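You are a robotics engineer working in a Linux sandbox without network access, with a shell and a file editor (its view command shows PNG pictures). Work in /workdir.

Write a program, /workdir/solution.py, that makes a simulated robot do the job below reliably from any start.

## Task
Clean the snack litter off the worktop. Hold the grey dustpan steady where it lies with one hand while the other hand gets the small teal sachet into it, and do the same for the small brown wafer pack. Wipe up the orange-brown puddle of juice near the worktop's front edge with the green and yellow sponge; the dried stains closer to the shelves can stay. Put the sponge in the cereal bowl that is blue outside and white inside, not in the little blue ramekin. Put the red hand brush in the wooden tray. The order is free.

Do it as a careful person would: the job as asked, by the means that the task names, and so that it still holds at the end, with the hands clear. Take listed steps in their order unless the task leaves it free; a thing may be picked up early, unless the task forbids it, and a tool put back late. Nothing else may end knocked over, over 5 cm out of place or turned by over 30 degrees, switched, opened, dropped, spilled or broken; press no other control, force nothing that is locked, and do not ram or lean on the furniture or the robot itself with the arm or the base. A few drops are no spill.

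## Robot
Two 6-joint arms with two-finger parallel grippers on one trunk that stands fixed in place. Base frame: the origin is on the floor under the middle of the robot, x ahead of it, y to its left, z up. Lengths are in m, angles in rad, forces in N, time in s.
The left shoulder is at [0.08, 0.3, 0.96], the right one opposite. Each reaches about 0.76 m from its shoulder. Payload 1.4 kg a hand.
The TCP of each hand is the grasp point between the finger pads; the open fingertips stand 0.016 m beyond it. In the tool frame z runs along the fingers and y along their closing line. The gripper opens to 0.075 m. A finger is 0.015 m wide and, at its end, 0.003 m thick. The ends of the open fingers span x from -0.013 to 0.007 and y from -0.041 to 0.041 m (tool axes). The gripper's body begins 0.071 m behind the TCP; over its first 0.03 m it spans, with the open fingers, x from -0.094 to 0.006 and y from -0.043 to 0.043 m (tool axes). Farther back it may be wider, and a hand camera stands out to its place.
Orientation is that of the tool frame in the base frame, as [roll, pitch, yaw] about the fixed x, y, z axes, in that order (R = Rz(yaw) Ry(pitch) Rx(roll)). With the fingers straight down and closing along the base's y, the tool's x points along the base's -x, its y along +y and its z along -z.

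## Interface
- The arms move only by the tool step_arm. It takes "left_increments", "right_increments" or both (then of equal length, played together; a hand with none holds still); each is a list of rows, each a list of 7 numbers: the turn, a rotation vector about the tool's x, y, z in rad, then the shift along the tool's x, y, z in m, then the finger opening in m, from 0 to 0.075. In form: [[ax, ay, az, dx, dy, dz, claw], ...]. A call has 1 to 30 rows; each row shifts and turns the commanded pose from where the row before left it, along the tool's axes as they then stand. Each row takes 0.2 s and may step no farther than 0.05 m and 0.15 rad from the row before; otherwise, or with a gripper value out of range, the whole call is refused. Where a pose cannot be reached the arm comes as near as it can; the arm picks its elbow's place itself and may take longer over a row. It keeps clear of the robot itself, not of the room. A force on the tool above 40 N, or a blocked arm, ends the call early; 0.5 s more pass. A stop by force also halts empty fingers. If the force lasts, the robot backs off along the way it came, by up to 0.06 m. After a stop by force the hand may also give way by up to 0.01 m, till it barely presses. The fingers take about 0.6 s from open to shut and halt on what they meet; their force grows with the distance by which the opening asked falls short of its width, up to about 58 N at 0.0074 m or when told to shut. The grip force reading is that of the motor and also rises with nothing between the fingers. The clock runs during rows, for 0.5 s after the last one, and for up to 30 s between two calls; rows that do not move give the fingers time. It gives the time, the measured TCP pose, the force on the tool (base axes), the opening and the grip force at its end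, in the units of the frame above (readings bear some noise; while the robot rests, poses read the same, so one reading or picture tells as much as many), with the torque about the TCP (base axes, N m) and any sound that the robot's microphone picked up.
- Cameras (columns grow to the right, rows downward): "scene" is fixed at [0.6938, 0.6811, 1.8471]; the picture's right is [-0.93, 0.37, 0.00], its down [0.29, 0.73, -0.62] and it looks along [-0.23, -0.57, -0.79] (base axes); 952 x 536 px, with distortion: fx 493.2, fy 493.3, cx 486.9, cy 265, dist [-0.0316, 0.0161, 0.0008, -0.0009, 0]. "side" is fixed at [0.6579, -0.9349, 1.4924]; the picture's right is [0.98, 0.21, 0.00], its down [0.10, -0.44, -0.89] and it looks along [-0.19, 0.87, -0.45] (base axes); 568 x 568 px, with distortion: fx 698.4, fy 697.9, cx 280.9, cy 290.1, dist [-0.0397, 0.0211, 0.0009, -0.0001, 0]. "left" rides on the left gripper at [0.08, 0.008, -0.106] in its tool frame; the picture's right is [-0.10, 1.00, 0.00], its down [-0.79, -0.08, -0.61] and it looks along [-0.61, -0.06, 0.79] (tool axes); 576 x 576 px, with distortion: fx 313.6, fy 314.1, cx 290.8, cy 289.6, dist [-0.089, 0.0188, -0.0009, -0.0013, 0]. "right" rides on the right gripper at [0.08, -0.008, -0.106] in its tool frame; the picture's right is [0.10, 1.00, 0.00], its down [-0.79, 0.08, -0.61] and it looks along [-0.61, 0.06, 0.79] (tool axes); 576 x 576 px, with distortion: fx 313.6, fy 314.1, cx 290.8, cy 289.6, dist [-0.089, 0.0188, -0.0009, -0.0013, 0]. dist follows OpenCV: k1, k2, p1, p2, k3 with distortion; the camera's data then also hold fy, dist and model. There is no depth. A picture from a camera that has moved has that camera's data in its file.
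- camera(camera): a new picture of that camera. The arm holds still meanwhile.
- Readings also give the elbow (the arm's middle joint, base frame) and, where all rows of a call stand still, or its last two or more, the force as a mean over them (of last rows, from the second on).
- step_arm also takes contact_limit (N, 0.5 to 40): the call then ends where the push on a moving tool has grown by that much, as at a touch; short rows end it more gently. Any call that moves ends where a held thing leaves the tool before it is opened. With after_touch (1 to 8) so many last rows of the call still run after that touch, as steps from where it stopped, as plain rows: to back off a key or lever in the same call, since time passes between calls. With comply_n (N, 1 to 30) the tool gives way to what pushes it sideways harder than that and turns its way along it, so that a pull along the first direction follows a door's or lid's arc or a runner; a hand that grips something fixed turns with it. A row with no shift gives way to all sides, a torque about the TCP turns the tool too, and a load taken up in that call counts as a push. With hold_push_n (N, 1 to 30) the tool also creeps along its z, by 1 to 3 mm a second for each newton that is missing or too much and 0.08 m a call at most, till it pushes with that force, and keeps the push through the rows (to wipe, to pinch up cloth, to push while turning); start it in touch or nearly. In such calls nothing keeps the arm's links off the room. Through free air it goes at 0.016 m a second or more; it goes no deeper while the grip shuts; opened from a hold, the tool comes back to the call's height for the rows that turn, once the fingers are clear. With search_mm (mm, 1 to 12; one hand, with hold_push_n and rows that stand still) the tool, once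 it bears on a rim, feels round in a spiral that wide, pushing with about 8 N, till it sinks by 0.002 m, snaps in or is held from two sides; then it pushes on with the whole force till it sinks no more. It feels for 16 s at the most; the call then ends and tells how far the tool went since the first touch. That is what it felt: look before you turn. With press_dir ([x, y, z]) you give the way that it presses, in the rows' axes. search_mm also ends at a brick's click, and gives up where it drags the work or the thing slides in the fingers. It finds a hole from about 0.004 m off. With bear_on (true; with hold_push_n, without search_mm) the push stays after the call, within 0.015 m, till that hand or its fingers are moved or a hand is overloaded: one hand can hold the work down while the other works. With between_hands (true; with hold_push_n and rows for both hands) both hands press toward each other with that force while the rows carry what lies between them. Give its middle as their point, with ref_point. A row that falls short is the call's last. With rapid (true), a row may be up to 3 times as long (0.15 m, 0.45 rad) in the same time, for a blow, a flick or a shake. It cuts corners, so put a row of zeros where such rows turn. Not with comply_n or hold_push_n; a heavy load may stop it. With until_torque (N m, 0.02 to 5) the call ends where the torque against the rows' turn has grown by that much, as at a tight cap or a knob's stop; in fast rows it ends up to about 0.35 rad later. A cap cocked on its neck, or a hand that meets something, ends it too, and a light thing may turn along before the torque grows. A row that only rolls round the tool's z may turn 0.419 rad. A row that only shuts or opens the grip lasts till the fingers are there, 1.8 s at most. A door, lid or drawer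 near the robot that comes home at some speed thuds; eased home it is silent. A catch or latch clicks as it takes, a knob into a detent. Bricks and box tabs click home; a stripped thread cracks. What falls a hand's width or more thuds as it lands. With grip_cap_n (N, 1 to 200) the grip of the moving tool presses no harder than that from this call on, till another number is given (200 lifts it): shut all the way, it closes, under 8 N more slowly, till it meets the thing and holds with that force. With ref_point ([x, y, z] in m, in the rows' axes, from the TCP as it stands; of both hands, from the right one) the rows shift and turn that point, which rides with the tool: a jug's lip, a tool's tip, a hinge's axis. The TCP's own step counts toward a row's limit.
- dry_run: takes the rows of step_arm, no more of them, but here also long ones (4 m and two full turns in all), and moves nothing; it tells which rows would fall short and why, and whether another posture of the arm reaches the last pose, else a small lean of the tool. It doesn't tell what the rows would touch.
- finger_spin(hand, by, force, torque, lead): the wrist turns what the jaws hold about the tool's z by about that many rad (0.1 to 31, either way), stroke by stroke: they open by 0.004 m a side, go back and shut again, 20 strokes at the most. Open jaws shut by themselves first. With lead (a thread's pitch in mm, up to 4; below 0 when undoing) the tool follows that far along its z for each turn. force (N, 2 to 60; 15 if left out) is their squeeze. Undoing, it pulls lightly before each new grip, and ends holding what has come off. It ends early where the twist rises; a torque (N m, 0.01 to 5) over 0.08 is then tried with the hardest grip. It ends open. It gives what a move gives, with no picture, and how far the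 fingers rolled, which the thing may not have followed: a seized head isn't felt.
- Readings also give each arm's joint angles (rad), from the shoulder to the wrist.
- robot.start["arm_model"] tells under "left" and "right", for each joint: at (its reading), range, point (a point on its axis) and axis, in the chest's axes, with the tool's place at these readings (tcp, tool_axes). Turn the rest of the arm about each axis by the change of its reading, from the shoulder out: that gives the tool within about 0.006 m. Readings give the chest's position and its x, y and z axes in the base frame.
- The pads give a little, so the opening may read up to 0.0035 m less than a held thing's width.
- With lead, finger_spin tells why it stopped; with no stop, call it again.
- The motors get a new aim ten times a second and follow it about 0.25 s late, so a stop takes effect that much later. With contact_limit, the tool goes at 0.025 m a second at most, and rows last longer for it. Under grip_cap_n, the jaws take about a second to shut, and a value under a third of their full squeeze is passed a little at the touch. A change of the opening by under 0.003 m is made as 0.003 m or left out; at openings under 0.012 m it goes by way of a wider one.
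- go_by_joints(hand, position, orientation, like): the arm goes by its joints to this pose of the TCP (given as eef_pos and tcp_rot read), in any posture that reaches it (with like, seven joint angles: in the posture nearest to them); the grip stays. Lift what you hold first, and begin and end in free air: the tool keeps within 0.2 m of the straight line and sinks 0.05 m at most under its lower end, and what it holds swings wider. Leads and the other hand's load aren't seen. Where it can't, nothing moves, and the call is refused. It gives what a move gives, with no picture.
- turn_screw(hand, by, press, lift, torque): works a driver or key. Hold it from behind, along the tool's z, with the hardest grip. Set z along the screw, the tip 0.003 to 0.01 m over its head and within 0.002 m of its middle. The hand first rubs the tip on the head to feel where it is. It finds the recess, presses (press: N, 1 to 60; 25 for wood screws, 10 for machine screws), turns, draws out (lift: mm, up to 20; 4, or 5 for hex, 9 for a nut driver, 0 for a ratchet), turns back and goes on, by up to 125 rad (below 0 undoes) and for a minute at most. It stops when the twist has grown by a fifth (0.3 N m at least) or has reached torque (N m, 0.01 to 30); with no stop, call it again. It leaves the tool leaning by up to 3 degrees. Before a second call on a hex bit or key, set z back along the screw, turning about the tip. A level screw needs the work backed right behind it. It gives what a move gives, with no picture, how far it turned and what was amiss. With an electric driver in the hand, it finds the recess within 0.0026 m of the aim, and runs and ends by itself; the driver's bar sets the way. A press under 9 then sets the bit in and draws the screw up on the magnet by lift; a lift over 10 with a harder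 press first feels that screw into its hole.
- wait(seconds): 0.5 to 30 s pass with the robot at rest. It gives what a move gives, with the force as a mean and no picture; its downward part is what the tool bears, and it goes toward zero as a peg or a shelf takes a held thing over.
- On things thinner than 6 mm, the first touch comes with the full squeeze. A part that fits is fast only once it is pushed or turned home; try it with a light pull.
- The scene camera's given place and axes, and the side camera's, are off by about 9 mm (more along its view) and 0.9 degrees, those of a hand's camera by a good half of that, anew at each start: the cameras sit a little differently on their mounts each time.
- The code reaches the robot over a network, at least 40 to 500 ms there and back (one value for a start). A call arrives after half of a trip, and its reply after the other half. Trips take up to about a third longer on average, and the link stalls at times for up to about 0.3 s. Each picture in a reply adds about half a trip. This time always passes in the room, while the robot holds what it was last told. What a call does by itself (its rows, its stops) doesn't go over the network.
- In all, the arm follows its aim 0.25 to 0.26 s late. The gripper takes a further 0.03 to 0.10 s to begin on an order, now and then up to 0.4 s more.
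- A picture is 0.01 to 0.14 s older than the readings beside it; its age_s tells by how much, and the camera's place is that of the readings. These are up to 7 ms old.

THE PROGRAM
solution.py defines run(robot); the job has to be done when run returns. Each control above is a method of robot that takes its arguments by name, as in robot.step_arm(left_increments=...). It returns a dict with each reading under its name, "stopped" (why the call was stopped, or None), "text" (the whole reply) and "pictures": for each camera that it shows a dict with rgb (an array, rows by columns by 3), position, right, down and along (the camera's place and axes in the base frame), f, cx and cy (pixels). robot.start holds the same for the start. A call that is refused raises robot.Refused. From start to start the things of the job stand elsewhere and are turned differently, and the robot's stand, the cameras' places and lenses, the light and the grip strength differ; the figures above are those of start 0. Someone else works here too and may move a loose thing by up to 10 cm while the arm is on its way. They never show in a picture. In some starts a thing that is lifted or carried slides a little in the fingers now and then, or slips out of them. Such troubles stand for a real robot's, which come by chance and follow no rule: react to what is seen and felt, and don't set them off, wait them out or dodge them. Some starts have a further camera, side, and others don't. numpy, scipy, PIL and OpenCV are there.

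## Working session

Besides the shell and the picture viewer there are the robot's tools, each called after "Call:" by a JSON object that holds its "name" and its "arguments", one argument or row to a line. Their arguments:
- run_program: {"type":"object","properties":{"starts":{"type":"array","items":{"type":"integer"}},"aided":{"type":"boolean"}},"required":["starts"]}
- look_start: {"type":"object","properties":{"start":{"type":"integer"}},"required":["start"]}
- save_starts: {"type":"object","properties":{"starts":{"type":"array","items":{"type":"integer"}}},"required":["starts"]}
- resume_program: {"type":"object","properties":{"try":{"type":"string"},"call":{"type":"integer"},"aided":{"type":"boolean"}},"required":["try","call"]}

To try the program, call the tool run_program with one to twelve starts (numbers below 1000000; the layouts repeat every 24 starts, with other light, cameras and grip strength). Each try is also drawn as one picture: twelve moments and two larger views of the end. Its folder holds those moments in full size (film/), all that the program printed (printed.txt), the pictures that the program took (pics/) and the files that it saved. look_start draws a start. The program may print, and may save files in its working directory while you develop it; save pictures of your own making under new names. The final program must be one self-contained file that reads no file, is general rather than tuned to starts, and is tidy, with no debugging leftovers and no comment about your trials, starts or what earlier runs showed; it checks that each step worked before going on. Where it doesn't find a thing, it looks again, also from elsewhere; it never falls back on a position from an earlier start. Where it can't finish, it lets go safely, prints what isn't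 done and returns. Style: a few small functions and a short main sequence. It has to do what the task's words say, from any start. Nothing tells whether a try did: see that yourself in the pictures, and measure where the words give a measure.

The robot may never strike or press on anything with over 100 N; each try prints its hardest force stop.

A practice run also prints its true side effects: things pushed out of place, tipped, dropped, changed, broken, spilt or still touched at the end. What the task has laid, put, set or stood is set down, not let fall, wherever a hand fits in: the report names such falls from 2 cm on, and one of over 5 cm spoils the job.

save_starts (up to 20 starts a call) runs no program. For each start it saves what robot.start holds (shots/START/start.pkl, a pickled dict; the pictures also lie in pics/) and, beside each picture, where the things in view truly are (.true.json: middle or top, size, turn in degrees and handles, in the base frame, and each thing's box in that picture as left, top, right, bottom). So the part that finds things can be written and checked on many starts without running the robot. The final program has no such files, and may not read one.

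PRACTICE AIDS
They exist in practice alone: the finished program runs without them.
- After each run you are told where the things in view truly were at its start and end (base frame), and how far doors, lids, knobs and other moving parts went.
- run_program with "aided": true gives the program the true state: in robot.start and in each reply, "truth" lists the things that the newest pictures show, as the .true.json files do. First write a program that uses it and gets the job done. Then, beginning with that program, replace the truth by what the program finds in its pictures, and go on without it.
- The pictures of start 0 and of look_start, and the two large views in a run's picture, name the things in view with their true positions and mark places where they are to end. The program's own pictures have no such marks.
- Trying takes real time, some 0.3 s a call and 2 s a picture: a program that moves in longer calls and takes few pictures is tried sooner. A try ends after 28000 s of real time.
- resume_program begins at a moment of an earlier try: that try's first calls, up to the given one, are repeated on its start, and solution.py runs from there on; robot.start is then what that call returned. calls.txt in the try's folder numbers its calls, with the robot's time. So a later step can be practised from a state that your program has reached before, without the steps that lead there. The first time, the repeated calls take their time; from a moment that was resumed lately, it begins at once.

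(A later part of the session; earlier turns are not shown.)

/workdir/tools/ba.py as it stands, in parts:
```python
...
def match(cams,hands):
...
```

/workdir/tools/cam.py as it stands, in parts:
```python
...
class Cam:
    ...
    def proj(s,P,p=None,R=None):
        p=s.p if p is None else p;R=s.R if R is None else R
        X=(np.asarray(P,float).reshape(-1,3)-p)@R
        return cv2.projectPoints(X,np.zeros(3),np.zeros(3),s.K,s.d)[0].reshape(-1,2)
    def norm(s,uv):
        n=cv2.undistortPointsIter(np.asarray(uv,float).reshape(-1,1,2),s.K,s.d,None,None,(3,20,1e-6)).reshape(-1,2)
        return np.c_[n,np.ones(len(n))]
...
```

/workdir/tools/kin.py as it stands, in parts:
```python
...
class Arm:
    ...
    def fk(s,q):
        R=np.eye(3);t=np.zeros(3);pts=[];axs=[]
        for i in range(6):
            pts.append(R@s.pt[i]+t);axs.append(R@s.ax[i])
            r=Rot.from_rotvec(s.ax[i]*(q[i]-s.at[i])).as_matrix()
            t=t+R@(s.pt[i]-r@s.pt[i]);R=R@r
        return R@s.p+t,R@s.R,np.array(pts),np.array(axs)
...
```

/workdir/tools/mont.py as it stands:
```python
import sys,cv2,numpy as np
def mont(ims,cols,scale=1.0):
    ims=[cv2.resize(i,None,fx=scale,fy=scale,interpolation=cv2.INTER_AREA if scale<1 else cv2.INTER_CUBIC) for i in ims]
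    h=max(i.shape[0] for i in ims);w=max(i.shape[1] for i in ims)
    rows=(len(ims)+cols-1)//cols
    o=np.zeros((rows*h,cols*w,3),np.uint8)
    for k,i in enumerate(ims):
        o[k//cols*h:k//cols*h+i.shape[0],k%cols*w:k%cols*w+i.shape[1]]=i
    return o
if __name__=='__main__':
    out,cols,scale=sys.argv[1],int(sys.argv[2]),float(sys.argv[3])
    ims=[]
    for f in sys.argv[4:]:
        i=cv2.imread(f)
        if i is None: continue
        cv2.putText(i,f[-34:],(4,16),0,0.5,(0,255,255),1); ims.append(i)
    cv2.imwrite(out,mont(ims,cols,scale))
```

Call:
{"name": "run_program", "arguments": {
  "starts": [0,1,13,14,20],
  "aided": true
}}

```text
start 0: the program ran to its end; ended at 63 s after 52 calls; force stops 0; side effects: sponge was laid on the spill, not wiped over it; picture: runs/004_start0/film.png
truly, at the start (base frame, m): dustpan middle [0.542, 0.05, 0.912], turned 0.0 degrees; mint sachet middle [0.44, 0.212, 0.913], turned -101.0 degrees; wafer pack middle [0.757, 0.257, 0.927], turned -99.0 degrees; sponge middle [0.457, 0.441, 0.896]; cereal bowl middle [0.648, 0.385, 0.914], turned -84.0 degrees; hand brush middle [0.507, -0.133, 0.919], turned 176.0 degrees; wooden tray middle [0.585, -0.33, 0.911], turned 0.0 degrees; flour scoop middle [0.48, -0.6, 0.901], turned -70.0 degrees
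truly, at the end (base frame, m): dustpan middle [0.542, 0.05, 0.912], turned 0.0 degrees; mint sachet middle [0.44, 0.212, 0.913], turned -101.0 degrees; wafer pack middle [0.757, 0.257, 0.927], turned -99.0 degrees; sponge middle [0.457, 0.441, 0.896]; cereal bowl middle [0.648, 0.385, 0.914], turned -84.0 degrees; hand brush middle [0.507, -0.133, 0.919], turned 176.0 degrees; wooden tray middle [0.585, -0.33, 0.911], turned 0.0 degrees; flour scoop middle [0.48, -0.6, 0.901], turned -70.0 degrees
truly, parts that move: kitchen scale tare button slides from 0 (shut) to 2 (open) mm: -0 at the start, -0 to -0 on the way, -0 at the end; dial turns from 0 (shut) to 355 (open) degrees: 0 at the start, 0 to 0 on the way, 0 at the end; top right pantry counter drawer slides from 0 (shut) to 705 (open) mm: 0 at the start, 0 to 0 on the way, 0 at the end
left t 2.0 goal [0.33 0.3  1.15] err mm [-0.9  0.1 -5.2] deg [ 0.   1.1 -0.1] None
left t 3.9 goal [0.33 0.2  1.15] err mm [-0.7  2.5  3.5] deg [ 0.1 -0.9  0.7] None
left t 6.4 goal [0.33 0.4  1.15] err mm [ 3.1 -4.2  0.7] deg [-0.3  0.1 -1.2] None
left t 8.2 goal [0.4  0.3  1.08] err mm [0.4 4.3 1. ] deg [ 0.2 -0.2  1.2] None
left t 11.2 goal [0.45 0.3  1.03] err mm [ 0.1 -1.2  1.4] deg [-0.3  0.1 -0.5] None
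left t 14.3 goal [0.45 0.3  1.02] err mm [ 0.5 -1.2  0.3] deg [ 0.3 -0.6 -0.7] None
left t 17.3 goal [0.45 0.3  1.03] err mm [ 1.2 -0.8 -5.1] deg [ 0.2  1.1 -0.1] None
left t 20.3 goal [0.42 0.42 1.01] err mm [-0.6 -0.3  5.6] deg [-0.1 -1.4  0.6] None
left t 22.7 goal [0.55 0.25 1.04] err mm [-4.6  1.1 -2.8] deg [-0.5  0.9 -0.5] None
left t 24.4 goal [0.64 0.25 1.06] err mm [ 2.9 -2.   1.9] deg [ 0.2 -0.4  0.3] None
left t 26.4 goal [0.55 0.12 1.05] err mm [  2.5   2.2 -10.8] deg [ 0.7  0.9 -0. ] None
left t 28.4 goal [0.4  0.05 1.04] err mm [ 1.9 -2.3  1.6] deg [-0.7 -0.4 -0.4] None
left t 31.2 goal [0.33 0.3  1.15] err mm [-3.6  0.8  1.5] deg [0.2 0.1 0.6] None
right t 33.8 goal [ 0.33 -0.3   1.15] err mm [-1.7 -1.  -3.7] deg [-0.1  0.9  0. ] None
right t 35.6 goal [ 0.33 -0.2   1.15] err mm [-0.2 -0.1  4.5] deg [-0.  -0.7 -0.4] None
right t 38.2 goal [ 0.33 -0.4   1.15] err mm [ 1.1  3.2 -2.6] deg [0.  0.1 0.9] None
right t 40.0 goal [ 0.4  -0.3   1.08] err mm [ 2.  -3.8  2.6] deg [-0.1 -0.6 -1.2] None
right t 43.0 goal [ 0.45 -0.3   1.03] err mm [-0.2  1.6  3. ] deg [-0.3 -0.4  1. ] None
right t 46.0 goal [ 0.45 -0.3   1.02] err mm [ 0.1 -0.6 -1.1] deg [ 0.7  0.1 -1. ] None
right t 49.0 goal [ 0.45 -0.3   1.03] err mm [ 1.4 -0.4 -5.6] deg [-0.3  1.2 -0. ] None
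right t 52.0 goal [ 0.42 -0.42  1.01] err mm [0.1 0.3 3.9] deg [-0.3 -0.7  1. ] None
right t 54.4 goal [ 0.55 -0.25  1.04] err mm [ 0.4 -1.2  1.5] deg [0.4 0.2 0. ] None
right t 56.1 goal [ 0.64 -0.25  1.06] err mm [-1.   1.3  2.3] deg [ 0.1 -0.2 -0.4] None
right t 58.1 goal [ 0.55 -0.12  1.05] err mm [ 3.5 -2.6 -9.7] deg [-0.5  0.6 -0.2] None
right t 60.1 goal [ 0.4  -0.05  1.04] err mm [2.4 1.8 0.5] deg [ 0.  -0.2  0.5] None
right t 62.9 goal [ 0.33 -0.3   1.15] err mm [-2.9 -0.9 -0.9] deg [ 0.1  0.1 -0.4] None

start 1: the program ran to its end; ended at 60 s after 52 calls; force stops 0; side effects: sponge was laid on the spill, not wiped over it; picture: runs/004_start1/film.png
truly, at the start (base frame, m): dustpan middle [0.542, 0.05, 0.912], turned 0.0 degrees; mint sachet middle [0.544, 0.303, 0.913], turned -40.0 degrees; wafer pack middle [0.762, 0.218, 0.927], turned 119.0 degrees; sponge middle [0.404, 0.453, 0.896]; cereal bowl middle [0.693, 0.386, 0.914], turned -171.0 degrees; hand brush middle [0.479, -0.125, 0.919], turned 0.0 degrees; wooden tray middle [0.585, -0.33, 0.911], turned 0.0 degrees; flour scoop middle [0.48, -0.6, 0.901], turned -70.0 degrees; kitchen scale tare button middle [0.664, 0.535, 0.899], slid to -0.0 (shut 0.0, open 0.002)
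truly, at the end (base frame, m): dustpan middle [0.542, 0.05, 0.912], turned 0.0 degrees; mint sachet middle [0.544, 0.303, 0.913], turned -40.0 degrees; wafer pack middle [0.762, 0.218, 0.927], turned 119.0 degrees; sponge middle [0.404, 0.453, 0.896]; cereal bowl middle [0.693, 0.386, 0.914], turned -171.0 degrees; hand brush middle [0.479, -0.125, 0.919], turned 0.0 degrees; wooden tray middle [0.585, -0.33, 0.911], turned 0.0 degrees; flour scoop middle [0.48, -0.6, 0.901], turned -70.0 degrees
truly, parts that move: kitchen scale tare button slides from 0 (shut) to 2 (open) mm: -0 at the start, -0 to -0 on the way, -0 at the end; top right pantry counter drawer slides from 0 (shut) to 705 (open) mm: 0 at the start, 0 to 0 on the way, 0 at the end; dial turns from 0 (shut) to 355 (open) degrees: 0 at the start, 0 to 0 on the way, 0 at the end
left t 2.0 goal [0.33 0.3  1.15] err mm [-0.4  0.5 -4.1] deg [0.2 0.9 0. ] None
left t 3.7 goal [0.33 0.2  1.15] err mm [-1.3  0.1  4. ] deg [-0.1 -0.7  0.3] None
left t 6.3 goal [0.33 0.4  1.15] err mm [ 1.  -2.4 -1.7] deg [-0.5  0.  -0.7] None
left t 8.0 goal [0.4  0.3  1.08] err mm [-0.9  2.3  2.1] deg [ 0.5 -0.1  0.8] None
left t 10.9 goal [0.45 0.3  1.03] err mm [1.4 0.  4.1] deg [-0.8 -0.7 -0.1] None
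left t 13.8 goal [0.45 0.3  1.02] err mm [ 0.9 -0.5 -2.4] deg [ 0.9  0.3 -0.7] None
left t 16.6 goal [0.45 0.3  1.03] err mm [ 3.2 -0.9 -5.1] deg [-0.   0.9 -0. ] None
left t 19.5 goal [0.42 0.42 1.01] err mm [-2.3  0.9  5.6] deg [-0.2 -1.1  0.5] None
left t 21.8 goal [0.55 0.25 1.04] err mm [-5.   0.1 -2.6] deg [-0.3  0.7 -0.2] None
left t 23.2 goal [0.64 0.25 1.06] err mm [ 1.8 -1.9  3.5] deg [ 0.1 -0.7 -0. ] None
left t 25.3 goal [0.55 0.12 1.05] err mm [  4.5   2.1 -14.5] deg [0.4 1.3 0. ] None
left t 27.2 goal [0.4  0.05 1.04] err mm [ 0.8 -1.8  2.9] deg [-0.2 -0.5 -0. ] None
left t 29.9 goal [0.33 0.3  1.15] err mm [-2.6 -0.7  1.4] deg [ 0.2 -0.1  0.7] None
right t 32.2 goal [ 0.33 -0.3   1.15] err mm [ 0.3 -0.8 -5.1] deg [0.2 1.6 0.1] None
right t 34.0 goal [ 0.33 -0.2   1.15] err mm [-3.1 -1.8  2.3] deg [-0.3 -1.  -0.7] None
right t 36.4 goal [ 0.33 -0.4   1.15] err mm [4.1 5.8 1.3] deg [ 0.2 -0.5  1.4] None
right t 38.1 goal [ 0.4  -0.3   1.08] err mm [ 0.5 -7.4  0.8] deg [-0.2 -0.2 -1.5] None
right t 41.1 goal [ 0.45 -0.3   1.03] err mm [0.4 4.1 0.7] deg [-0.4  0.2  1.3] None
right t 44.0 goal [ 0.45 -0.3   1.02] err mm [0.5 0.3 1.4] deg [ 0.8 -0.3 -1.4] None
right t 46.8 goal [ 0.45 -0.3   1.03] err mm [ 1.3 -0.8 -6.1] deg [0.  1.2 0.3] None
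right t 49.7 goal [ 0.42 -0.42  1.01] err mm [-0.6  2.2  6.1] deg [-0.6 -0.9  0.9] None
right t 52.0 goal [ 0.55 -0.25  1.04] err mm [-0.7 -4.   1.2] deg [ 0.6  0.3 -0. ] None
right t 53.8 goal [ 0.64 -0.25  1.06] err mm [1.3 0.9 4.4] deg [ 0.  -0.6 -0.2] None
right t 55.6 goal [ 0.55 -0.12  1.05] err mm [  2.6  -1.4 -12.2] deg [-0.5  0.9 -0.2] None
right t 57.5 goal [ 0.4  -0.05  1.04] err mm [2.9 3.4 0.5] deg [0.3 0.1 0.3] None
right t 60.2 goal [ 0.33 -0.3   1.15] err mm [-3.4  0.1  0.6] deg [-0.3 -0.3 -0.5] None

start 13: the program ran to its end; ended at 84 s after 52 calls; force stops 0; side effects: sponge was laid on the spill, not wiped over it; picture: runs/004_start13/film.png
truly, at the start (base frame, m): dustpan middle [0.534, -0.034, 0.912], turned 3.0 degrees; mint sachet middle [0.591, 0.155, 0.913], turned 168.0 degrees; wafer pack middle [0.723, 0.217, 0.927], turned -5.0 degrees; sponge middle [0.451, 0.375, 0.896]; cereal bowl middle [0.601, 0.305, 0.914], turned -97.0 degrees; hand brush middle [0.479, -0.225, 0.919], turned 0.0 degrees; wooden tray middle [0.585, -0.43, 0.911], turned 0.0 degrees; flour scoop middle [0.48, -0.7, 0.901], turned -70.0 degrees; kitchen scale tare button middle [0.664, 0.435, 0.899], slid to -0.0 (shut 0.0, open 0.002); ramekin middle [0.52, 0.66, 0.903], turned -90.0 degrees
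truly, at the end (base frame, m): dustpan middle [0.534, -0.034, 0.912], turned 3.0 degrees; mint sachet middle [0.591, 0.155, 0.913], turned 168.0 degrees; wafer pack middle [0.723, 0.217, 0.927], turned -5.0 degrees; sponge middle [0.451, 0.375, 0.896]; cereal bowl middle [0.601, 0.305, 0.914], turned -97.0 degrees; hand brush middle [0.479, -0.225, 0.919], turned 0.0 degrees; wooden tray middle [0.585, -0.43, 0.911], turned 0.0 degrees; kitchen scale tare button middle [0.664, 0.435, 0.899], slid to -0.0 (shut 0.0, open 0.002)
truly, parts that move: kitchen scale tare button slides from 0 (shut) to 2 (open) mm: -0 at the start, -0 to -0 on the way, -0 at the end; top right pantry counter drawer slides from 0 (shut) to 705 (open) mm: 0 at the start, 0 to 0 on the way, 0 at the end; dial turns from 0 (shut) to 355 (open) degrees: 0 at the start, 0 to 0 on the way, 0 at the end
left t 2.2 goal [0.33 0.3  1.15] err mm [-0.9  1.2 -4.4] deg [ 0.1  1.2 -0. ] None
left t 5.0 goal [0.33 0.2  1.15] err mm [-1.   0.4  3.4] deg [ 0.  -0.9  0.5] None
left t 8.2 goal [0.33 0.4  1.15] err mm [ 2.  -2.6 -0.1] deg [-0.2 -0.1 -1.2] None
left t 10.8 goal [0.4  0.3  1.08] err mm [0.4 4.3 1.6] deg [ 0.2 -0.2  1. ] None
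left t 14.6 goal [0.45 0.3  1.03] err mm [ 1.3 -1.9  3. ] deg [-0.4 -0.3 -0. ] None
left t 18.4 goal [0.45 0.3  1.02] err mm [ 1.2 -1.1 -1.6] deg [ 0.5 -0.1 -0.7] None
left t 22.2 goal [0.45 0.3  1.03] err mm [ 1.4 -1.  -4.2] deg [-0.1  1.1 -0.1] None
left t 25.9 goal [0.42 0.42 1.01] err mm [-2.9 -0.1  3.7] deg [-0.1 -0.8  0.8] None
left t 29.2 goal [0.55 0.25 1.04] err mm [-3.8  1.4  0.1] deg [-0.2  0.5 -0.5] None
left t 31.6 goal [0.64 0.25 1.06] err mm [ 1.1 -2.1  3.6] deg [ 0.1 -0.7 -0. ] None
left t 34.5 goal [0.55 0.12 1.05] err mm [  3.3   1.8 -12.4] deg [0.6 1.1 0.1] None
left t 37.3 goal [0.4  0.05 1.04] err mm [ 2.3 -3.1  2.9] deg [-0.5 -0.5 -0.1] None
left t 40.8 goal [0.33 0.3  1.15] err mm [-1.8  0.9  0.2] deg [0.2 0.5 0.3] None
right t 44.0 goal [ 0.33 -0.3   1.15] err mm [ 0.  -1.4 -4.6] deg [ 0.2  1.2 -0.2] None
right t 46.6 goal [ 0.33 -0.2   1.15] err mm [-2.1 -2.5  2.9] deg [-0.6 -0.9 -0.3] None
right t 50.1 goal [ 0.33 -0.4   1.15] err mm [ 1.4  5.7 -2.4] deg [ 0.8 -0.1  1.4] None
right t 52.7 goal [ 0.4  -0.3   1.08] err mm [ 4.4 -6.7  3.3] deg [-0.5 -0.8 -1.6] None
right t 56.6 goal [ 0.45 -0.3   1.03] err mm [-2.7  4.7  2.4] deg [-0.3  0.1  1. ] None
right t 60.3 goal [ 0.45 -0.3   1.02] err mm [ 0.5 -1.  -2.4] deg [ 0.7 -0.  -0.6] None
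right t 64.1 goal [ 0.45 -0.3   1.03] err mm [ 1.  -0.4 -6.1] deg [-0.1  1.1  0.1] None
right t 67.8 goal [ 0.42 -0.42  1.01] err mm [0.5 1.4 5.4] deg [-0.5 -0.8  0.9] None
right t 70.9 goal [ 0.55 -0.25  1.04] err mm [-0.7 -2.9 -0.6] deg [ 0.3  0.3 -0.4] None
right t 73.4 goal [ 0.64 -0.25  1.06] err mm [-0.7  1.5  4.2] deg [ 0.  -0.3 -0.4] None
right t 76.2 goal [ 0.55 -0.12  1.05] err mm [  5.5  -4.8 -14.9] deg [-0.4  1.3 -0.1] None
right t 79.0 goal [ 0.4  -0.05  1.04] err mm [-1.5  3.2  4.5] deg [ 0.6 -0.8  0.6] None
right t 82.7 goal [ 0.33 -0.3   1.15] err mm [-1.5  1.3  1.1] deg [-0.4  0.3 -0.2] None

start 14: the program ran to its end; ended at 59 s after 52 calls; force stops 0; side effects: sponge was laid on the spill, not wiped over it; picture: runs/004_start14/film.png
truly, at the start (base frame, m): dustpan middle [0.542, -0.05, 0.912], turned 0.0 degrees; mint sachet middle [0.533, 0.184, 0.913], turned 30.0 degrees; wafer pack middle [0.643, 0.149, 0.927], turned -140.0 degrees; sponge middle [0.416, 0.397, 0.896]; cereal bowl middle [0.67, 0.273, 0.914], turned -170.0 degrees; hand brush middle [0.479, -0.225, 0.919], turned 0.0 degrees; wooden tray middle [0.585, -0.43, 0.911], turned 0.0 degrees; flour scoop middle [0.48, -0.7, 0.901], turned -70.0 degrees; kitchen scale tare button middle [0.664, 0.435, 0.899], slid to -0.0 (shut 0.0, open 0.002); ramekin middle [0.52, 0.66, 0.903], turned -90.0 degrees
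truly, at the end (base frame, m): dustpan middle [0.542, -0.05, 0.912], turned 0.0 degrees; mint sachet middle [0.533, 0.184, 0.913], turned 30.0 degrees; wafer pack middle [0.643, 0.149, 0.927], turned -140.0 degrees; sponge middle [0.416, 0.397, 0.896]; cereal bowl middle [0.67, 0.273, 0.914], turned -170.0 degrees; hand brush middle [0.479, -0.225, 0.919], turned 0.0 degrees; wooden tray middle [0.585, -0.43, 0.911], turned 0.0 degrees; kitchen scale tare button middle [0.664, 0.435, 0.899], slid to -0.0 (shut 0.0, open 0.002)
truly, parts that move: kitchen scale tare button slides from 0 (shut) to 2 (open) mm: -0 at the start, -0 to -0 on the way, -0 at the end; dial turns from 0 (shut) to 355 (open) degrees: 0 at the start, 0 to 0 on the way, 0 at the end; top right pantry counter drawer slides from 0 (shut) to 705 (open) mm: 0 at the start, 0 to 0 on the way, 0 at the end
left t 1.8 goal [0.33 0.3  1.15] err mm [-0.4 -0.3 -3.9] deg [ 0.2  1.1 -0.2] None
left t 3.4 goal [0.33 0.2  1.15] err mm [-1.3  3.4  4. ] deg [-0.1 -0.8  1. ] None
left t 5.8 goal [0.33 0.4  1.15] err mm [ 5.  -5.1  1.1] deg [-0.2 -0.3 -1.4] None
left t 7.5 goal [0.4  0.3  1.08] err mm [-2.1  5.7  1.1] deg [ 0.2 -0.2  1.4] None
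left t 10.5 goal [0.45 0.3  1.03] err mm [ 0.1 -3.1  0.8] deg [-0.4 -0.1 -0.3] None
left t 13.3 goal [0.45 0.3  1.02] err mm [ 1.7 -1.8 -0.8] deg [ 0.5  0.1 -1.1] None
left t 16.1 goal [0.45 0.3  1.03] err mm [ 1.2  1.  -6. ] deg [-0.   1.1  0.1] None
left t 18.9 goal [0.42 0.42 1.01] err mm [-2.3 -1.1  4.1] deg [ 0.  -1.   0.8] None
left t 21.2 goal [0.55 0.25 1.04] err mm [-1.5  0.6  2.4] deg [-0.4  0.  -0.3] None
left t 22.7 goal [0.64 0.25 1.06] err mm [-0.8 -1.6 -0.4] deg [ 0.1  0.5 -0.2] None
left t 24.7 goal [0.55 0.12 1.05] err mm [  4.6   2.6 -12. ] deg [0.5 0.6 0.3] None
left t 26.5 goal [0.4  0.05 1.04] err mm [ 0.  -1.4  0.1] deg [-0.2 -0.5 -0.5] None
left t 29.2 goal [0.33 0.3  1.15] err mm [-1.8  0.1  0.7] deg [0.1 0.4 0.7] None
right t 31.4 goal [ 0.33 -0.3   1.15] err mm [-1.  -0.6 -7. ] deg [0.2 1.4 0.4] None
right t 33.0 goal [ 0.33 -0.2   1.15] err mm [ 0.8 -1.3  5.5] deg [-0.5 -1.  -0.8] None
right t 35.4 goal [ 0.33 -0.4   1.15] err mm [0.1 3.1 0.2] deg [ 0.4 -0.1  0.9] None
right t 37.0 goal [ 0.4  -0.3   1.08] err mm [ 0.6 -3.1 -1.3] deg [-0.4 -0.1 -0.9] None
right t 39.9 goal [ 0.45 -0.3   1.03] err mm [-0.1  3.5  3.5] deg [-0.2  0.2  1. ] None
right t 42.7 goal [ 0.45 -0.3   1.02] err mm [ 3.2 -1.9  0.1] deg [ 1.  -0.7 -1.1] None
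right t 45.6 goal [ 0.45 -0.3   1.03] err mm [-0.6 -1.  -6.4] deg [-0.2  1.1 -0. ] None
right t 48.6 goal [ 0.42 -0.42  1.01] err mm [2.2 3.  6.3] deg [-0.8 -1.   1. ] None
right t 50.9 goal [ 0.55 -0.25  1.04] err mm [-2.3 -3.1  0.8] deg [0.6 0.5 0. ] None
right t 52.3 goal [ 0.64 -0.25  1.06] err mm [-1.   1.2  2. ] deg [ 0.  -0.3 -0.4] None
right t 54.1 goal [ 0.55 -0.12  1.05] err mm [  5.3  -0.7 -11.2] deg [-0.6  0.7  0.1] None
right t 56.0 goal [ 0.4  -0.05  1.04] err mm [3.  1.9 0.7] deg [ 0.5 -0.4  0. ] None
right t 58.6 goal [ 0.33 -0.3   1.15] err mm [ 0.  -1.2  3.2] deg [-0.5 -0.  -0.4] None

start 20: the program ran to its end; ended at 69 s after 52 calls; force stops 0; side effects: sponge was laid on the spill, not wiped over it; picture: runs/004_start20/film.png
truly, at the start (base frame, m): dustpan middle [0.487, 0.063, 0.912], turned -2.0 degrees; mint sachet middle [0.525, 0.267, 0.913], turned 10.0 degrees; wafer pack middle [0.723, 0.199, 0.927], turned -5.0 degrees; sponge middle [0.535, 0.47, 0.896]; cereal bowl middle [0.695, 0.359, 0.914], turned 95.0 degrees; hand brush middle [0.467, -0.122, 0.919], turned -5.0 degrees; wooden tray middle [0.585, -0.33, 0.911], turned 0.0 degrees; flour scoop middle [0.48, -0.6, 0.901], turned -70.0 degrees
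truly, at the end (base frame, m): dustpan middle [0.487, 0.063, 0.912], turned -2.0 degrees; mint sachet middle [0.525, 0.267, 0.913], turned 10.0 degrees; wafer pack middle [0.723, 0.199, 0.927], turned -5.0 degrees; sponge middle [0.535, 0.47, 0.896]; cereal bowl middle [0.695, 0.359, 0.914], turned 95.0 degrees; hand brush middle [0.467, -0.122, 0.919], turned -5.0 degrees; wooden tray middle [0.585, -0.33, 0.911], turned 0.0 degrees; flour scoop middle [0.48, -0.6, 0.901], turned -70.0 degrees
truly, parts that move: kitchen scale tare button slides from 0 (shut) to 2 (open) mm: -0 at the start, -0 to -0 on the way, -0 at the end; dial turns from 0 (shut) to 355 (open) degrees: 0 at the start, 0 to 0 on the way, 0 at the end; top right pantry counter drawer slides from 0 (shut) to 705 (open) mm: 0 at the start, 0 to 0 on the way, 0 at the end
left t 2.1 goal [0.33 0.3  1.15] err mm [-0.9 -0.5 -2.9] deg [-0.   0.7 -0.2] None
left t 4.1 goal [0.33 0.2  1.15] err mm [-0.1  1.1  1.9] deg [ 0.2 -0.4  0.9] None
left t 6.9 goal [0.33 0.4  1.15] err mm [ 1.5 -2.2 -0.2] deg [-0.5  0.  -1.2] None
left t 8.9 goal [0.4  0.3  1.08] err mm [0.9 4.1 1.1] deg [ 0.4 -0.2  0.9] None
left t 12.2 goal [0.45 0.3  1.03] err mm [ 0.7 -3.   3.4] deg [-0.4 -0.7 -0.1] None
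left t 15.4 goal [0.45 0.3  1.02] err mm [ 1.5  0.6 -1.8] deg [ 0.6  0.2 -0.9] None
left t 18.6 goal [0.45 0.3  1.03] err mm [ 0.9 -0.1 -5.1] deg [ 0.1  1.1 -0.2] None
left t 21.8 goal [0.42 0.42 1.01] err mm [-2.3 -1.4  2.6] deg [-0.3 -1.1  0.8] None
left t 24.5 goal [0.55 0.25 1.04] err mm [-3.6  2.5 -0.2] deg [-0.   0.4 -0.2] None
left t 26.3 goal [0.64 0.25 1.06] err mm [ 0.4 -3.9  3.1] deg [-0.1 -0.4  0.2] None
left t 28.5 goal [0.55 0.12 1.05] err mm [  2.7   4.  -10.1] deg [ 0.4  0.9 -0.1] None
left t 30.8 goal [0.4  0.05 1.04] err mm [ 2.9 -3.1 -0.1] deg [-0.1 -0.1 -0.4] None
left t 33.8 goal [0.33 0.3  1.15] err mm [-2.2  2.1  0.2] deg [-0.2  0.2  0.7] None
right t 36.6 goal [ 0.33 -0.3   1.15] err mm [-1.  -1.  -3.7] deg [0.2 1.3 0.2] None
right t 38.6 goal [ 0.33 -0.2   1.15] err mm [ 1.  -1.4  2. ] deg [-0.2 -0.7 -0.7] None
right t 41.4 goal [ 0.33 -0.4   1.15] err mm [0.5 4.  0.3] deg [ 0.2 -0.4  0.8] None
right t 43.5 goal [ 0.4  -0.3   1.08] err mm [ 1.3 -4.1  0.4] deg [-0.2 -0.  -0.8] None
right t 46.7 goal [ 0.45 -0.3   1.03] err mm [1.1 4.  6. ] deg [-0.3 -0.8  0.8] None
right t 49.9 goal [ 0.45 -0.3   1.02] err mm [ 0.  -1.8 -4.1] deg [ 0.8  0.2 -1. ] None
right t 53.1 goal [ 0.45 -0.3   1.03] err mm [ 1.6  0.4 -5.4] deg [-0.   1.2  0.3] None
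right t 56.4 goal [ 0.42 -0.42  1.01] err mm [-1.3 -0.7  5.2] deg [-0.6 -1.   0.7] None
right t 59.1 goal [ 0.55 -0.25  1.04] err mm [-1.7 -1.4  1.9] deg [0.5 0.4 0.1] None
right t 61.1 goal [ 0.64 -0.25  1.06] err mm [-0.5  0.4  2.7] deg [ 0.3 -0.5 -0.3] None
right t 63.3 goal [ 0.55 -0.12  1.05] err mm [ 5.8  0.9 -6.9] deg [-0.2 -0.   0. ] None
right t 65.5 goal [ 0.4  -0.05  1.04] err mm [ 2.7  4.  -2.4] deg [-0.1  0.4  0.1] None
right t 68.5 goal [ 0.33 -0.3   1.15] err mm [-2.2 -4.   2.2] deg [-0.3  0.2 -0.4] None
```

```bash
cd /workdir; cat > tools/prep.py <<'E'
import sys;sys.path.insert(0,'tools')
from ba import *
for d in sys.argv[1:]:
    L0=pickle.load(open(d+'/log.pkl','rb'))
    for h in('left','right'):
        L=[x for x in L0 if x[0]==h]
        cams=[Cam(x[1]['pictures'][h]) for x in L]
        pickle.dump(match(cams,[1]*len(cams)),open(f'{d}/M_{h}.pkl','wb'))
E
time python3 tools/prep.py runs/004_start*
cat > tools/ba3.py <<'E'
import sys;sys.path.insert(0,'tools')
from ba import *
from kin import Arm
d,h=sys.argv[1:3]
L0=pickle.load(open(d+'/log.pkl','rb'));st=L0[0][1]
L=[x for x in L0 if x[0]==h]
cams=[Cam(x[1]['pictures'][h]) for x in L];n=len(cams)
M=pickle.load(open(f'{d}/M_{h}.pkl','rb'))
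M=[(i,j,a[:80],b[:80]) if len(a)<=80 else (i,j,a[::len(a)//80+1],b[::len(a)//80+1]) for i,j,a,b in M]
I=np.concatenate([[m[0]]*len(m[2]) for m in M]);J=np.concatenate([[m[1]]*len(m[2]) for m in M]);A=np.vstack([m[2] for m in M]);B=np.vstack([m[3] for m in M])
P0=np.array([c.p for c in cams]);R0=np.array([c.R for c in cams])
arm=Arm(st['arm_model'][h]);Q=np.array([np.array(x[2][h+'_joint angles'])[[0,1,3,4,5,6]] for x in L])
FK=[arm.fk(q) for q in Q]
PT=np.array([f[2] for f in FK]);AX=np.array([f[3] for f in FK])
T0=np.array([x[2][h+'_eef_pos'] for x in L]);RT=Rot.from_euler('xyz',[x[2][h+'_tcp_rot'] for x in L]).as_matrix()
def poses(x):
    dq,mt,mr,rest=x[:6],x[6:9],x[9:12],x[12:].reshape(n,6)
    dq=dq+rest
    w=(AX*dq[:,:,None]).sum(1)+RT@mr
    dp=(np.cross(AX,P0[:,None]-PT)*dq[:,:,None]).sum(1)+RT@mt
    return P0+dp,Rot.from_rotvec(w).as_matrix()@R0
def planar(P,R):
    a=np.einsum('nij,nj->ni',R[I],A);X=P[I]+a*((0.88-P[I,2])/np.minimum(a[:,2],-1e-2))[:,None]
    b=np.einsum('nji,nj->ni',R[J],X-P[J]);return (b[:,:2]/b[:,2:]-B[:,:2])*314,X
def epi(P,R):
    a=np.einsum('nij,nj->ni',R[I],A);b=np.einsum('nij,nj->ni',R[J],B);t=P[J]-P[I]
    nn=np.cross(t,a);return 314*(nn*b).sum(1)/(np.linalg.norm(nn,axis=1)+.01)
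def res(x,sel,w):
    P,R=poses(x);r,X=planar(P,R)
    r=np.r_[r[sel].ravel(),epi(P,R)[~sel]]
    r=np.sign(r)*sc*np.sqrt(np.log1p((r/sc)**2))
    return np.r_[r,x[:6]/.05,x[6:9]/.005,x[9:12]/.008,x[12:]/w]
for w in(1e-5,0.004):
    x=np.zeros(12+n*6);_,X=planar(*poses(x))
    sel=(X[:,0]>0.33)&(X[:,0]<0.8)&(np.abs(X[:,1])<.8)
    for sc in(10,3,1):
        x=least_squares(res,x,args=(sel,w),max_nfev=15,x_scale=np.r_[[.01]*12,[w]*(6*n)]).x
        r,X=planar(*poses(x));e=np.linalg.norm(r,axis=1);sel=e<sc*2+1
    print(d,h,sel.sum(),len(sel),round(np.median(e[sel]),2),'dq',np.degrees(x[:6]),'mt',x[6:9]*1000,'mr',np.degrees(x[9:12]),'rest sd',np.round(np.degrees(x[12:].reshape(n,6).std(0))*10,1),'/10')
P,R=poses(x)
dq=x[:6]+x[12:].reshape(n,6);dt=(np.cross(AX,T0[:,None]-PT)*dq[:,:,None]).sum(1)*1000
print('  dtcp mean',dt.mean(0),'sd',dt.std(0),'rot',np.degrees(np.linalg.norm((AX*dq[:,:,None]).sum(1),axis=1)).mean().round(1))
if len(sys.argv)>3: print(np.c_[T0*1000,dt,np.degrees(dq)])
T={t['name']:t for t in st['truth']}
if h=='left':
  for k in(0,2,3,5,7):
    c=cams[k];hsv=cv2.cvtColor(c.rgb,cv2.COLOR_RGB2HSV);m=((hsv[...,0]>45)&(hsv[...,0]<85)&(hsv[...,1]>60)).astype('u1');m[260:]=0
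    m=cv2.morphologyEx(m,cv2.MORPH_OPEN,np.ones((3,3)));cs=cv2.findContours(m,0,1)[0]
    if not cs:continue
    a=c.norm(max(cs,key=cv2.contourArea)[:,0])@R[k].T;X=P[k]+a*((0.909-P[k,2])/a[:,2:]);r=cv2.minAreaRect((X[:,:2]*1000).astype('f'))
    if min(r[1])>55 and max(r[1])>85: print('   sponge err',np.array(r[0])-np.array(T['sponge']['centre'][:2])*1000,np.round(r[1],1))
E
for s in 0 1 13 14 20; do for h in left right; do OMP_NUM_THREADS=1 python3 tools/ba3.py runs/004_start$s $h > /tmp/o_$h & done; wait; cat /tmp/o_left /tmp/o_right; done
```

```text
runs/004_start0 left 2044 2944 1.24 dq [ 0.2  0.   0.5 -0.3  0.  -1.8] mt [  6.6   4.6 -10.4] mr [ 0.1 -0.1  0.9] rest sd [0. 0. 0. 0. 0. 0.] /10
runs/004_start0 left 2235 2944 0.32 dq [ 0.3 -0.7  1.7 -0.9  0.1 -2.9] mt [ 3.9  2.4 -8.2] mr [0.1 0.2 0. ] rest sd [0.9 1.2 0.8 1.1 1.5 1.1] /10
  dtcp mean [-1.6  0.8 -3.5] sd [0.9 1.2 0.6] rot 3.1
   sponge err [-1.8 -1.6] [66.2 93. ]
   sponge err [-1.1 -1.3] [65.8 93.5]
   sponge err [-0.9 -1.4] [66.7 93.9]
   sponge err [-0.8 -1.1] [67. 94.]
   sponge err [-0.3 -0.7] [65.4 94.7]
runs/004_start0 right 511 940 1.47 dq [-0.6  1.9 -2.1  2.2  0.3 -4.2] mt [ 0.   2.7 11.8] mr [-0.2 -0.9  0.4] rest sd [0. 0. 0. 0. 0. 0.] /10
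runs/004_start0 right 575 940 0.89 dq [-0.2  0.6 -0.6  2.7  0.7 -4. ] mt [-3.9  3.5 13.8] mr [-0.4 -0.4 -0.2] rest sd [1.6 2.3 1.6 2.2 2.  1.7] /10
  dtcp mean [-7.3 -6.8 -4.3] sd [2.  2.2 3.9] rot 4.7
runs/004_start1 left 2381 3277 1.18 dq [-0.2 -0.2  0.3 -2.7  0.2  3.5] mt [ 12.9   0.8 -10.1] mr [ 0.5 -0.1  0.7] rest sd [0. 0. 0. 0. 0. 0.] /10
runs/004_start1 left 2659 3277 0.31 dq [-1.9 -0.3  0.3 -2.2  0.2  2.7] mt [ 9.2 -1.  -5. ] mr [ 0.4 -0.  -0. ] rest sd [1.1 0.7 1.  1.2 2.2 0.7] /10
  dtcp mean [ 8.3 10.6  2.9] sd [2.7 3.3 1.4] rot 5.0
   sponge err [ 4.  10.5] [66.  93.6]
   sponge err [ 4.7 10.3] [65.4 94. ]
   sponge err [ 4.5 10.5] [66.2 94.1]
   sponge err [ 5.  10.9] [64.9 94.7]
runs/004_start1 right 812 1184 1.36 dq [-0.8  1.2 -1.2  3.5  2.4  0.8] mt [ 1.  -1.1 -4. ] mr [ 0.3 -0.5  0.4] rest sd [0. 0. 0. 0. 0. 0.] /10
runs/004_start1 right 919 1184 0.41 dq [-0.5  0.4  0.4  2.4  2.3  0.9] mt [-2.6 -2.2 -3.3] mr [0.2 0.1 0.1] rest sd [1.1 0.9 0.6 0.7 0.9 0.7] /10
  dtcp mean [-8.6 -9.6 -8.2] sd [2.9 2.7 3. ] rot 4.3
runs/004_start13 left 2346 2969 1.23 dq [-1.3 -0.2  0.5 -0.7  0.6 -2.6] mt [-2.4 -4.1  2.8] mr [ 0.1 -0.1  1.5] rest sd [0. 0. 0. 0. 0. 0.] /10
runs/004_start13 left 2694 2969 0.22 dq [-0.4 -0.1  1.2 -1.1  0.6 -4.1] mt [-3.6 -6.6  3.3] mr [ 0.1 -0.1  0.2] rest sd [1.2 0.9 0.8 0.7 0.9 0.6] /10
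  dtcp mean [ 2.2  7.1 -3.8] sd [1.8 1.  0.9] rot 3.8
   sponge err [-1.2  6.9] [64.9 92.5]
   sponge err [-1.4  6.8] [64.6 93. ]
   sponge err [-1.   7.2] [64.7 93.3]
   sponge err [-0.7  7.5] [64.7 93.8]
   sponge err [-0.6  6.7] [64.7 93.5]
runs/004_start13 right 1537 1917 1.4 dq [ 6.8  0.6  0.5  3.4 -0.4  0.7] mt [-4.8 -1.6 -4.5] mr [-0.3  0.6 -1.8] rest sd [0. 0. 0. 0. 0. 0.] /10
runs/004_start13 right 1661 1917 0.27 dq [-0.2 -0.1  0.7  3.7 -0.8 -0.7] mt [-5.   3.3  1.4] mr [ 0.   0.5 -0.1] rest sd [1.4 1.7 0.9 1.5 0.8 0.7] /10
  dtcp mean [-15.6  -0.5  -8.2] sd [1.2 4.7 3.4] rot 4.4
runs/004_start14 left 2176 3027 1.43 dq [ 7.7  4.  -6.5  9.3  1.2  0.5] mt [  7.1   0.2 -10.3] mr [-0.4  0.9  0.3] rest sd [0. 0. 0. 0. 0. 0.] /10
runs/004_start14 left 2760 3027 0.29 dq [ 5.9  1.5 -2.3  7.   1.2  0.2] mt [ 4.1 -0.4 -8.8] mr [-0.1  0.8  0. ] rest sd [1.5 2.2 1.6 2.9 1.5 1. ] /10
  dtcp mean [-22.  -34.5  -7. ] sd [ 8.4 10.3  5.4] rot 8.2
   sponge err [ -7.8 -30.9] [66.9 97.2]
   sponge err [ -7.8 -31.2] [67.  97.5]
   sponge err [ -7.5 -31. ] [67.4 97.8]
   sponge err [ -7.8 -30.7] [67.7 97.8]
   sponge err [ -7.5 -31.3] [66.6 98.5]
runs/004_start14 right 1081 1582 1.06 dq [ 7.7 -0.   1.2 -0.8 -0.7  3. ] mt [  3.   -4.2 -16.5] mr [-0.3  0.1  0.7] rest sd [0. 0. 0. 0. 0. 0.] /10
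runs/004_start14 right 1172 1582 0.39 dq [-1.  -0.8  2.4 -1.2 -0.9  3.5] mt [  0.2  -1.8 -12. ] mr [0.1 0.  0.1] rest sd [0.8 1.2 1.1 1.3 1.  0.8] /10
  dtcp mean [-2.1 -1.8 -6.4] sd [1.5 2.1 1.1] rot 4.4
runs/004_start20 left 2261 2764 1.06 dq [ 0.2  0.3  0.3 -0.6  1.7 -1.6] mt [  9.6   3.8 -21.7] mr [-0.5  0.4 -0.4] rest sd [0. 0. 0. 0. 0. 0.] /10
runs/004_start20 left 2396 2764 0.3 dq [-1.  -0.2 -0.1  0.2  1.9 -1.2] mt [  8.4   4.9 -14. ] mr [-0.2  0.2 -0. ] rest sd [1.  1.1 1.1 1.  1.3 0.7] /10
  dtcp mean [-0.3 12.8  1.3] sd [3. 2. 1.] rot 2.4
   sponge err [-5. 15.] [92.5 65.4]
   sponge err [-4.4 15.3] [92.3 65.6]
   sponge err [-4.  15.4] [94.1 66. ]
   sponge err [-3.6 15.4] [95.2 66.1]
runs/004_start20 right 793 1291 1.35 dq [ 1.6  1.8 -3.4  1.6  0.7 -0.6] mt [ 7.9 -1.1 -3.2] mr [ 0.6 -0.7 -0.1] rest sd [0. 0. 0. 0. 0. 0.] /10
runs/004_start20 right 853 1291 0.53 dq [ 0.2  0.  -1.1  0.5  1.1 -1. ] mt [-3.   0.2  0.2] mr [ 0.1  0.5 -0. ] rest sd [1.2 1.2 1.4 1.6 1.  0.7] /10
  dtcp mean [ 0.7 -2.2  5.1] sd [0.8 1.1 1.2] rot 1.7
real	1m7.696s
user	1m38.059s
sys	0m1.003s
```

```bash
cd /workdir
python3 - <<'E'
import cv2,numpy as np,sys
sys.path.insert(0,'tools');from mont import mont
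a=cv2.imread('shots/0/pics/000_side.png')[40:240,150:350]
b=cv2.imread('shots/11/pics/000_scene.png')[40:200,270:430]
c=cv2.imread('shots/4/pics/000_scene.png')[230:430,520:720]
d=cv2.imread('shots/6/pics/000_scene.png')[250:450,80:280]
ims=[cv2.resize(i,(500,500),interpolation=cv2.INTER_CUBIC) for i in(a,b,c,d)]
ims=[(255*(i/255.)**0.6).astype('u1') for i in ims]
import glob
f=sorted(glob.glob('runs/004_start20/pics/*_left.png'))
g=sorted(glob.glob('runs/004_start14/pics/*_left.png'))
ims+= [cv2.resize(cv2.imread(x)[:400,88:488],(500,500)) for x in (f[6],f[9],f[10],g[9])]
cv2.imwrite('view/a.png',mont(ims,4))
E
```

```text
(no output)
```

View /workdir/view/a.png

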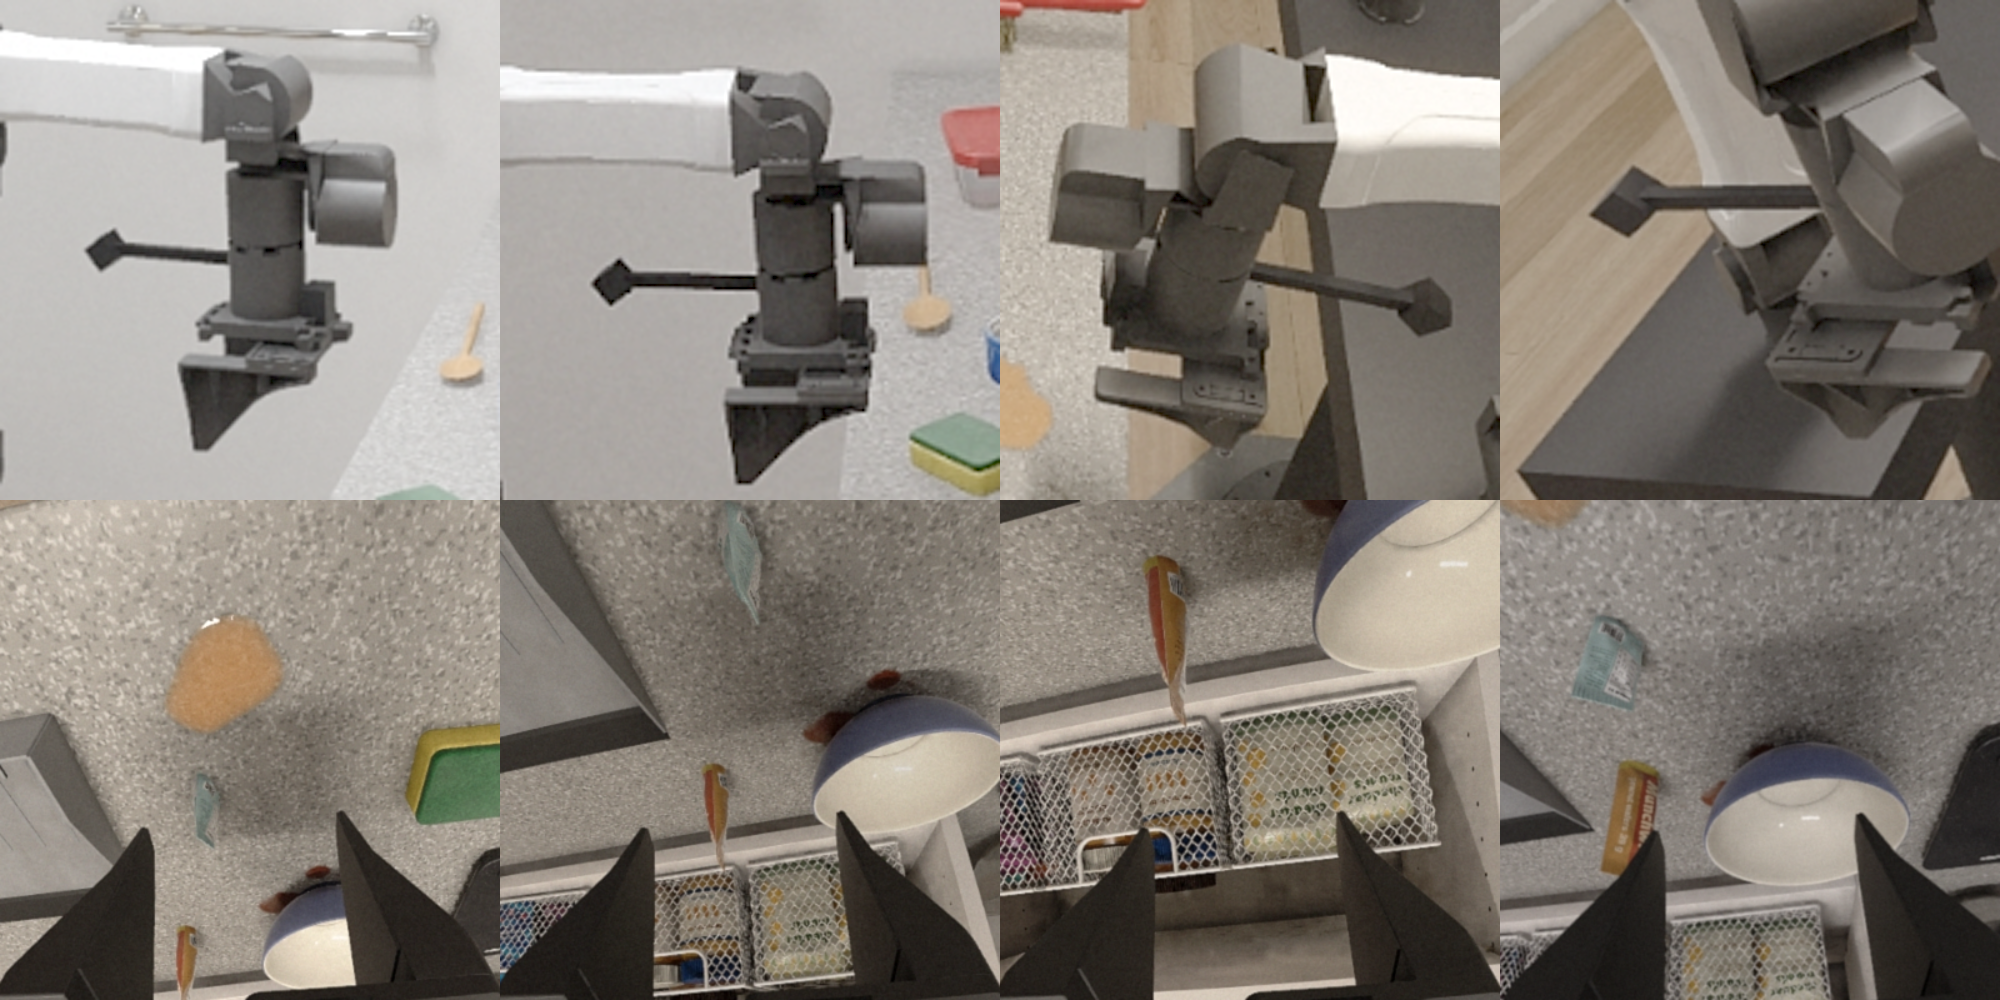

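```bash
cd /workdir
python3 - <<'E'
import sys;sys.path.insert(0,'tools')
from ba import *
from kin import Arm
np.set_printoptions(precision=2)
for s in(0,14,20):
  L0=pickle.load(open(f'runs/004_start{s}/log.pkl','rb'));st=L0[0][1]
  for h in('left','right'):
    L=[x for x in L0 if x[0]==h];arm=Arm(st['arm_model'][h]);E=[];C=[]
    for x in L:
        p,R,_,_=arm.fk(np.array(x[2][h+'_joint angles'])[[0,1,3,4,5,6]]);Rr=Rot.from_euler('xyz',x[2][h+'_tcp_rot']).as_matrix()
        E.append(np.r_[(p-x[2][h+'_eef_pos'])*1000,np.degrees(Rot.from_matrix(R@Rr.T).as_rotvec())])
        c=Cam(x[1]['pictures'][h]);C.append(np.r_[Rr.T@(c.p-x[2][h+'_eef_pos'])*1000,np.degrees(Rot.from_matrix(Rr.T@c.R).as_rotvec())])
    print(s,h,'fk err',np.abs(E).max(0),'mount',np.mean(C,0),np.std(C,0))
    g=np.max([cv2.cvtColor(x[1]['pictures'][h]['rgb'],cv2.COLOR_RGB2GRAY) for x in L[:6]],0)
    cv2.imwrite(f'/tmp/f_{s}_{h}.png',g)
    c0=Cam(st['pictures'][h]);R0=Rot.from_euler('xyz',st[h+'_tcp_rot']).as_matrix()
    print('   start mount',R0.T@(c0.p-st[h+'_eef_pos'])*1000,c0.K[0,0],c0.rgb.shape,'tips',c0.proj(np.array([[0.007,-0.039,0.016],[0.007,0.039,0.016]])@R0.T+st[h+'_eef_pos']).ravel())
print([(round(pickle.load(open(f'shots/{s}/start.pkl','rb'))['pictures']['left']['f']),pickle.load(open(f'shots/{s}/start.pkl','rb'))['pictures']['left']['rgb'].shape[:2]) for s in range(24)])
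E
python3 tools/mont.py view/a.png 6 0.5 /tmp/f_*.png
```

```text
0 left fk err [0.33 0.52 0.65 0.1  0.11 0.13] mount [  79.24    7.38 -106.11  -28.46  -31.34   91.8 ] [0.23 0.25 0.17 0.05 0.05 0.03]
   start mount [  78.94    7.52 -106.16] 313.6 (576, 576, 3) tips [205.06 258.08 376.51 243.56]
0 right fk err [0.55 0.58 0.81 0.07 0.13 0.14] mount [  79.41   -8.1  -105.32  -30.67  -27.68   81.1 ] [0.38 0.26 0.24 0.08 0.07 0.07]
   start mount [  79.02   -8.16 -105.4 ] 313.6 (576, 576, 3) tips [205.6  244.22 377.65 258.91]
14 left fk err [0.28 0.44 0.68 0.07 0.13 0.13] mount [  79.81    7.83 -106.31  -28.53  -31.33   91.79] [0.25 0.24 0.24 0.06 0.05 0.03]
   start mount [  79.74    7.7  -106.42] 313.6 (576, 576, 3) tips [205.27 259.15 375.89 244.72]
14 right fk err [0.38 0.46 0.48 0.09 0.11 0.08] mount [  80.27   -7.76 -105.91  -30.65  -27.73   81.13] [0.21 0.33 0.22 0.06 0.08 0.04]
   start mount [  80.08   -7.82 -105.73] 313.6 (576, 576, 3) tips [204.66 246.08 375.72 260.46]
20 left fk err [0.5  0.46 0.35 0.08 0.1  0.09] mount [  75.52    7.39 -101.4   -28.38  -31.47   91.81] [0.29 0.34 0.23 0.07 0.1  0.05]
   start mount [  75.66    7.22 -101.45] 313.6 (576, 576, 3) tips [202.11 257.07 380.74 241.66]
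20 right fk err [0.47 0.47 0.65 0.08 0.15 0.14] mount [  79.3    -7.61 -104.89  -30.54  -27.78   81.13] [0.38 0.37 0.15 0.07 0.09 0.04]
   start mount [  79.03   -7.35 -105.12] 313.6 (576, 576, 3) tips [204.55 244.32 377.03 258.7 ]
[(314, (576, 576)), (314, (576, 576)), (314, (576, 576)), (314, (576, 576)), (314, (576, 576)), (314, (576, 576)), (314, (576, 576)), (314, (576, 576)), (314, (576, 576)), (314, (576, 576)), (314, (576, 576)), (314, (576, 576)), (314, (576, 576)), (314, (576, 576)), (314, (576, 576)), (314, (576, 576)), (314, (576, 576)), (314, (576, 576)), (314, (576, 576)), (314, (576, 576)), (314, (576, 576)), (314, (576, 576)), (314, (576, 576)), (314, (576, 576))]
```

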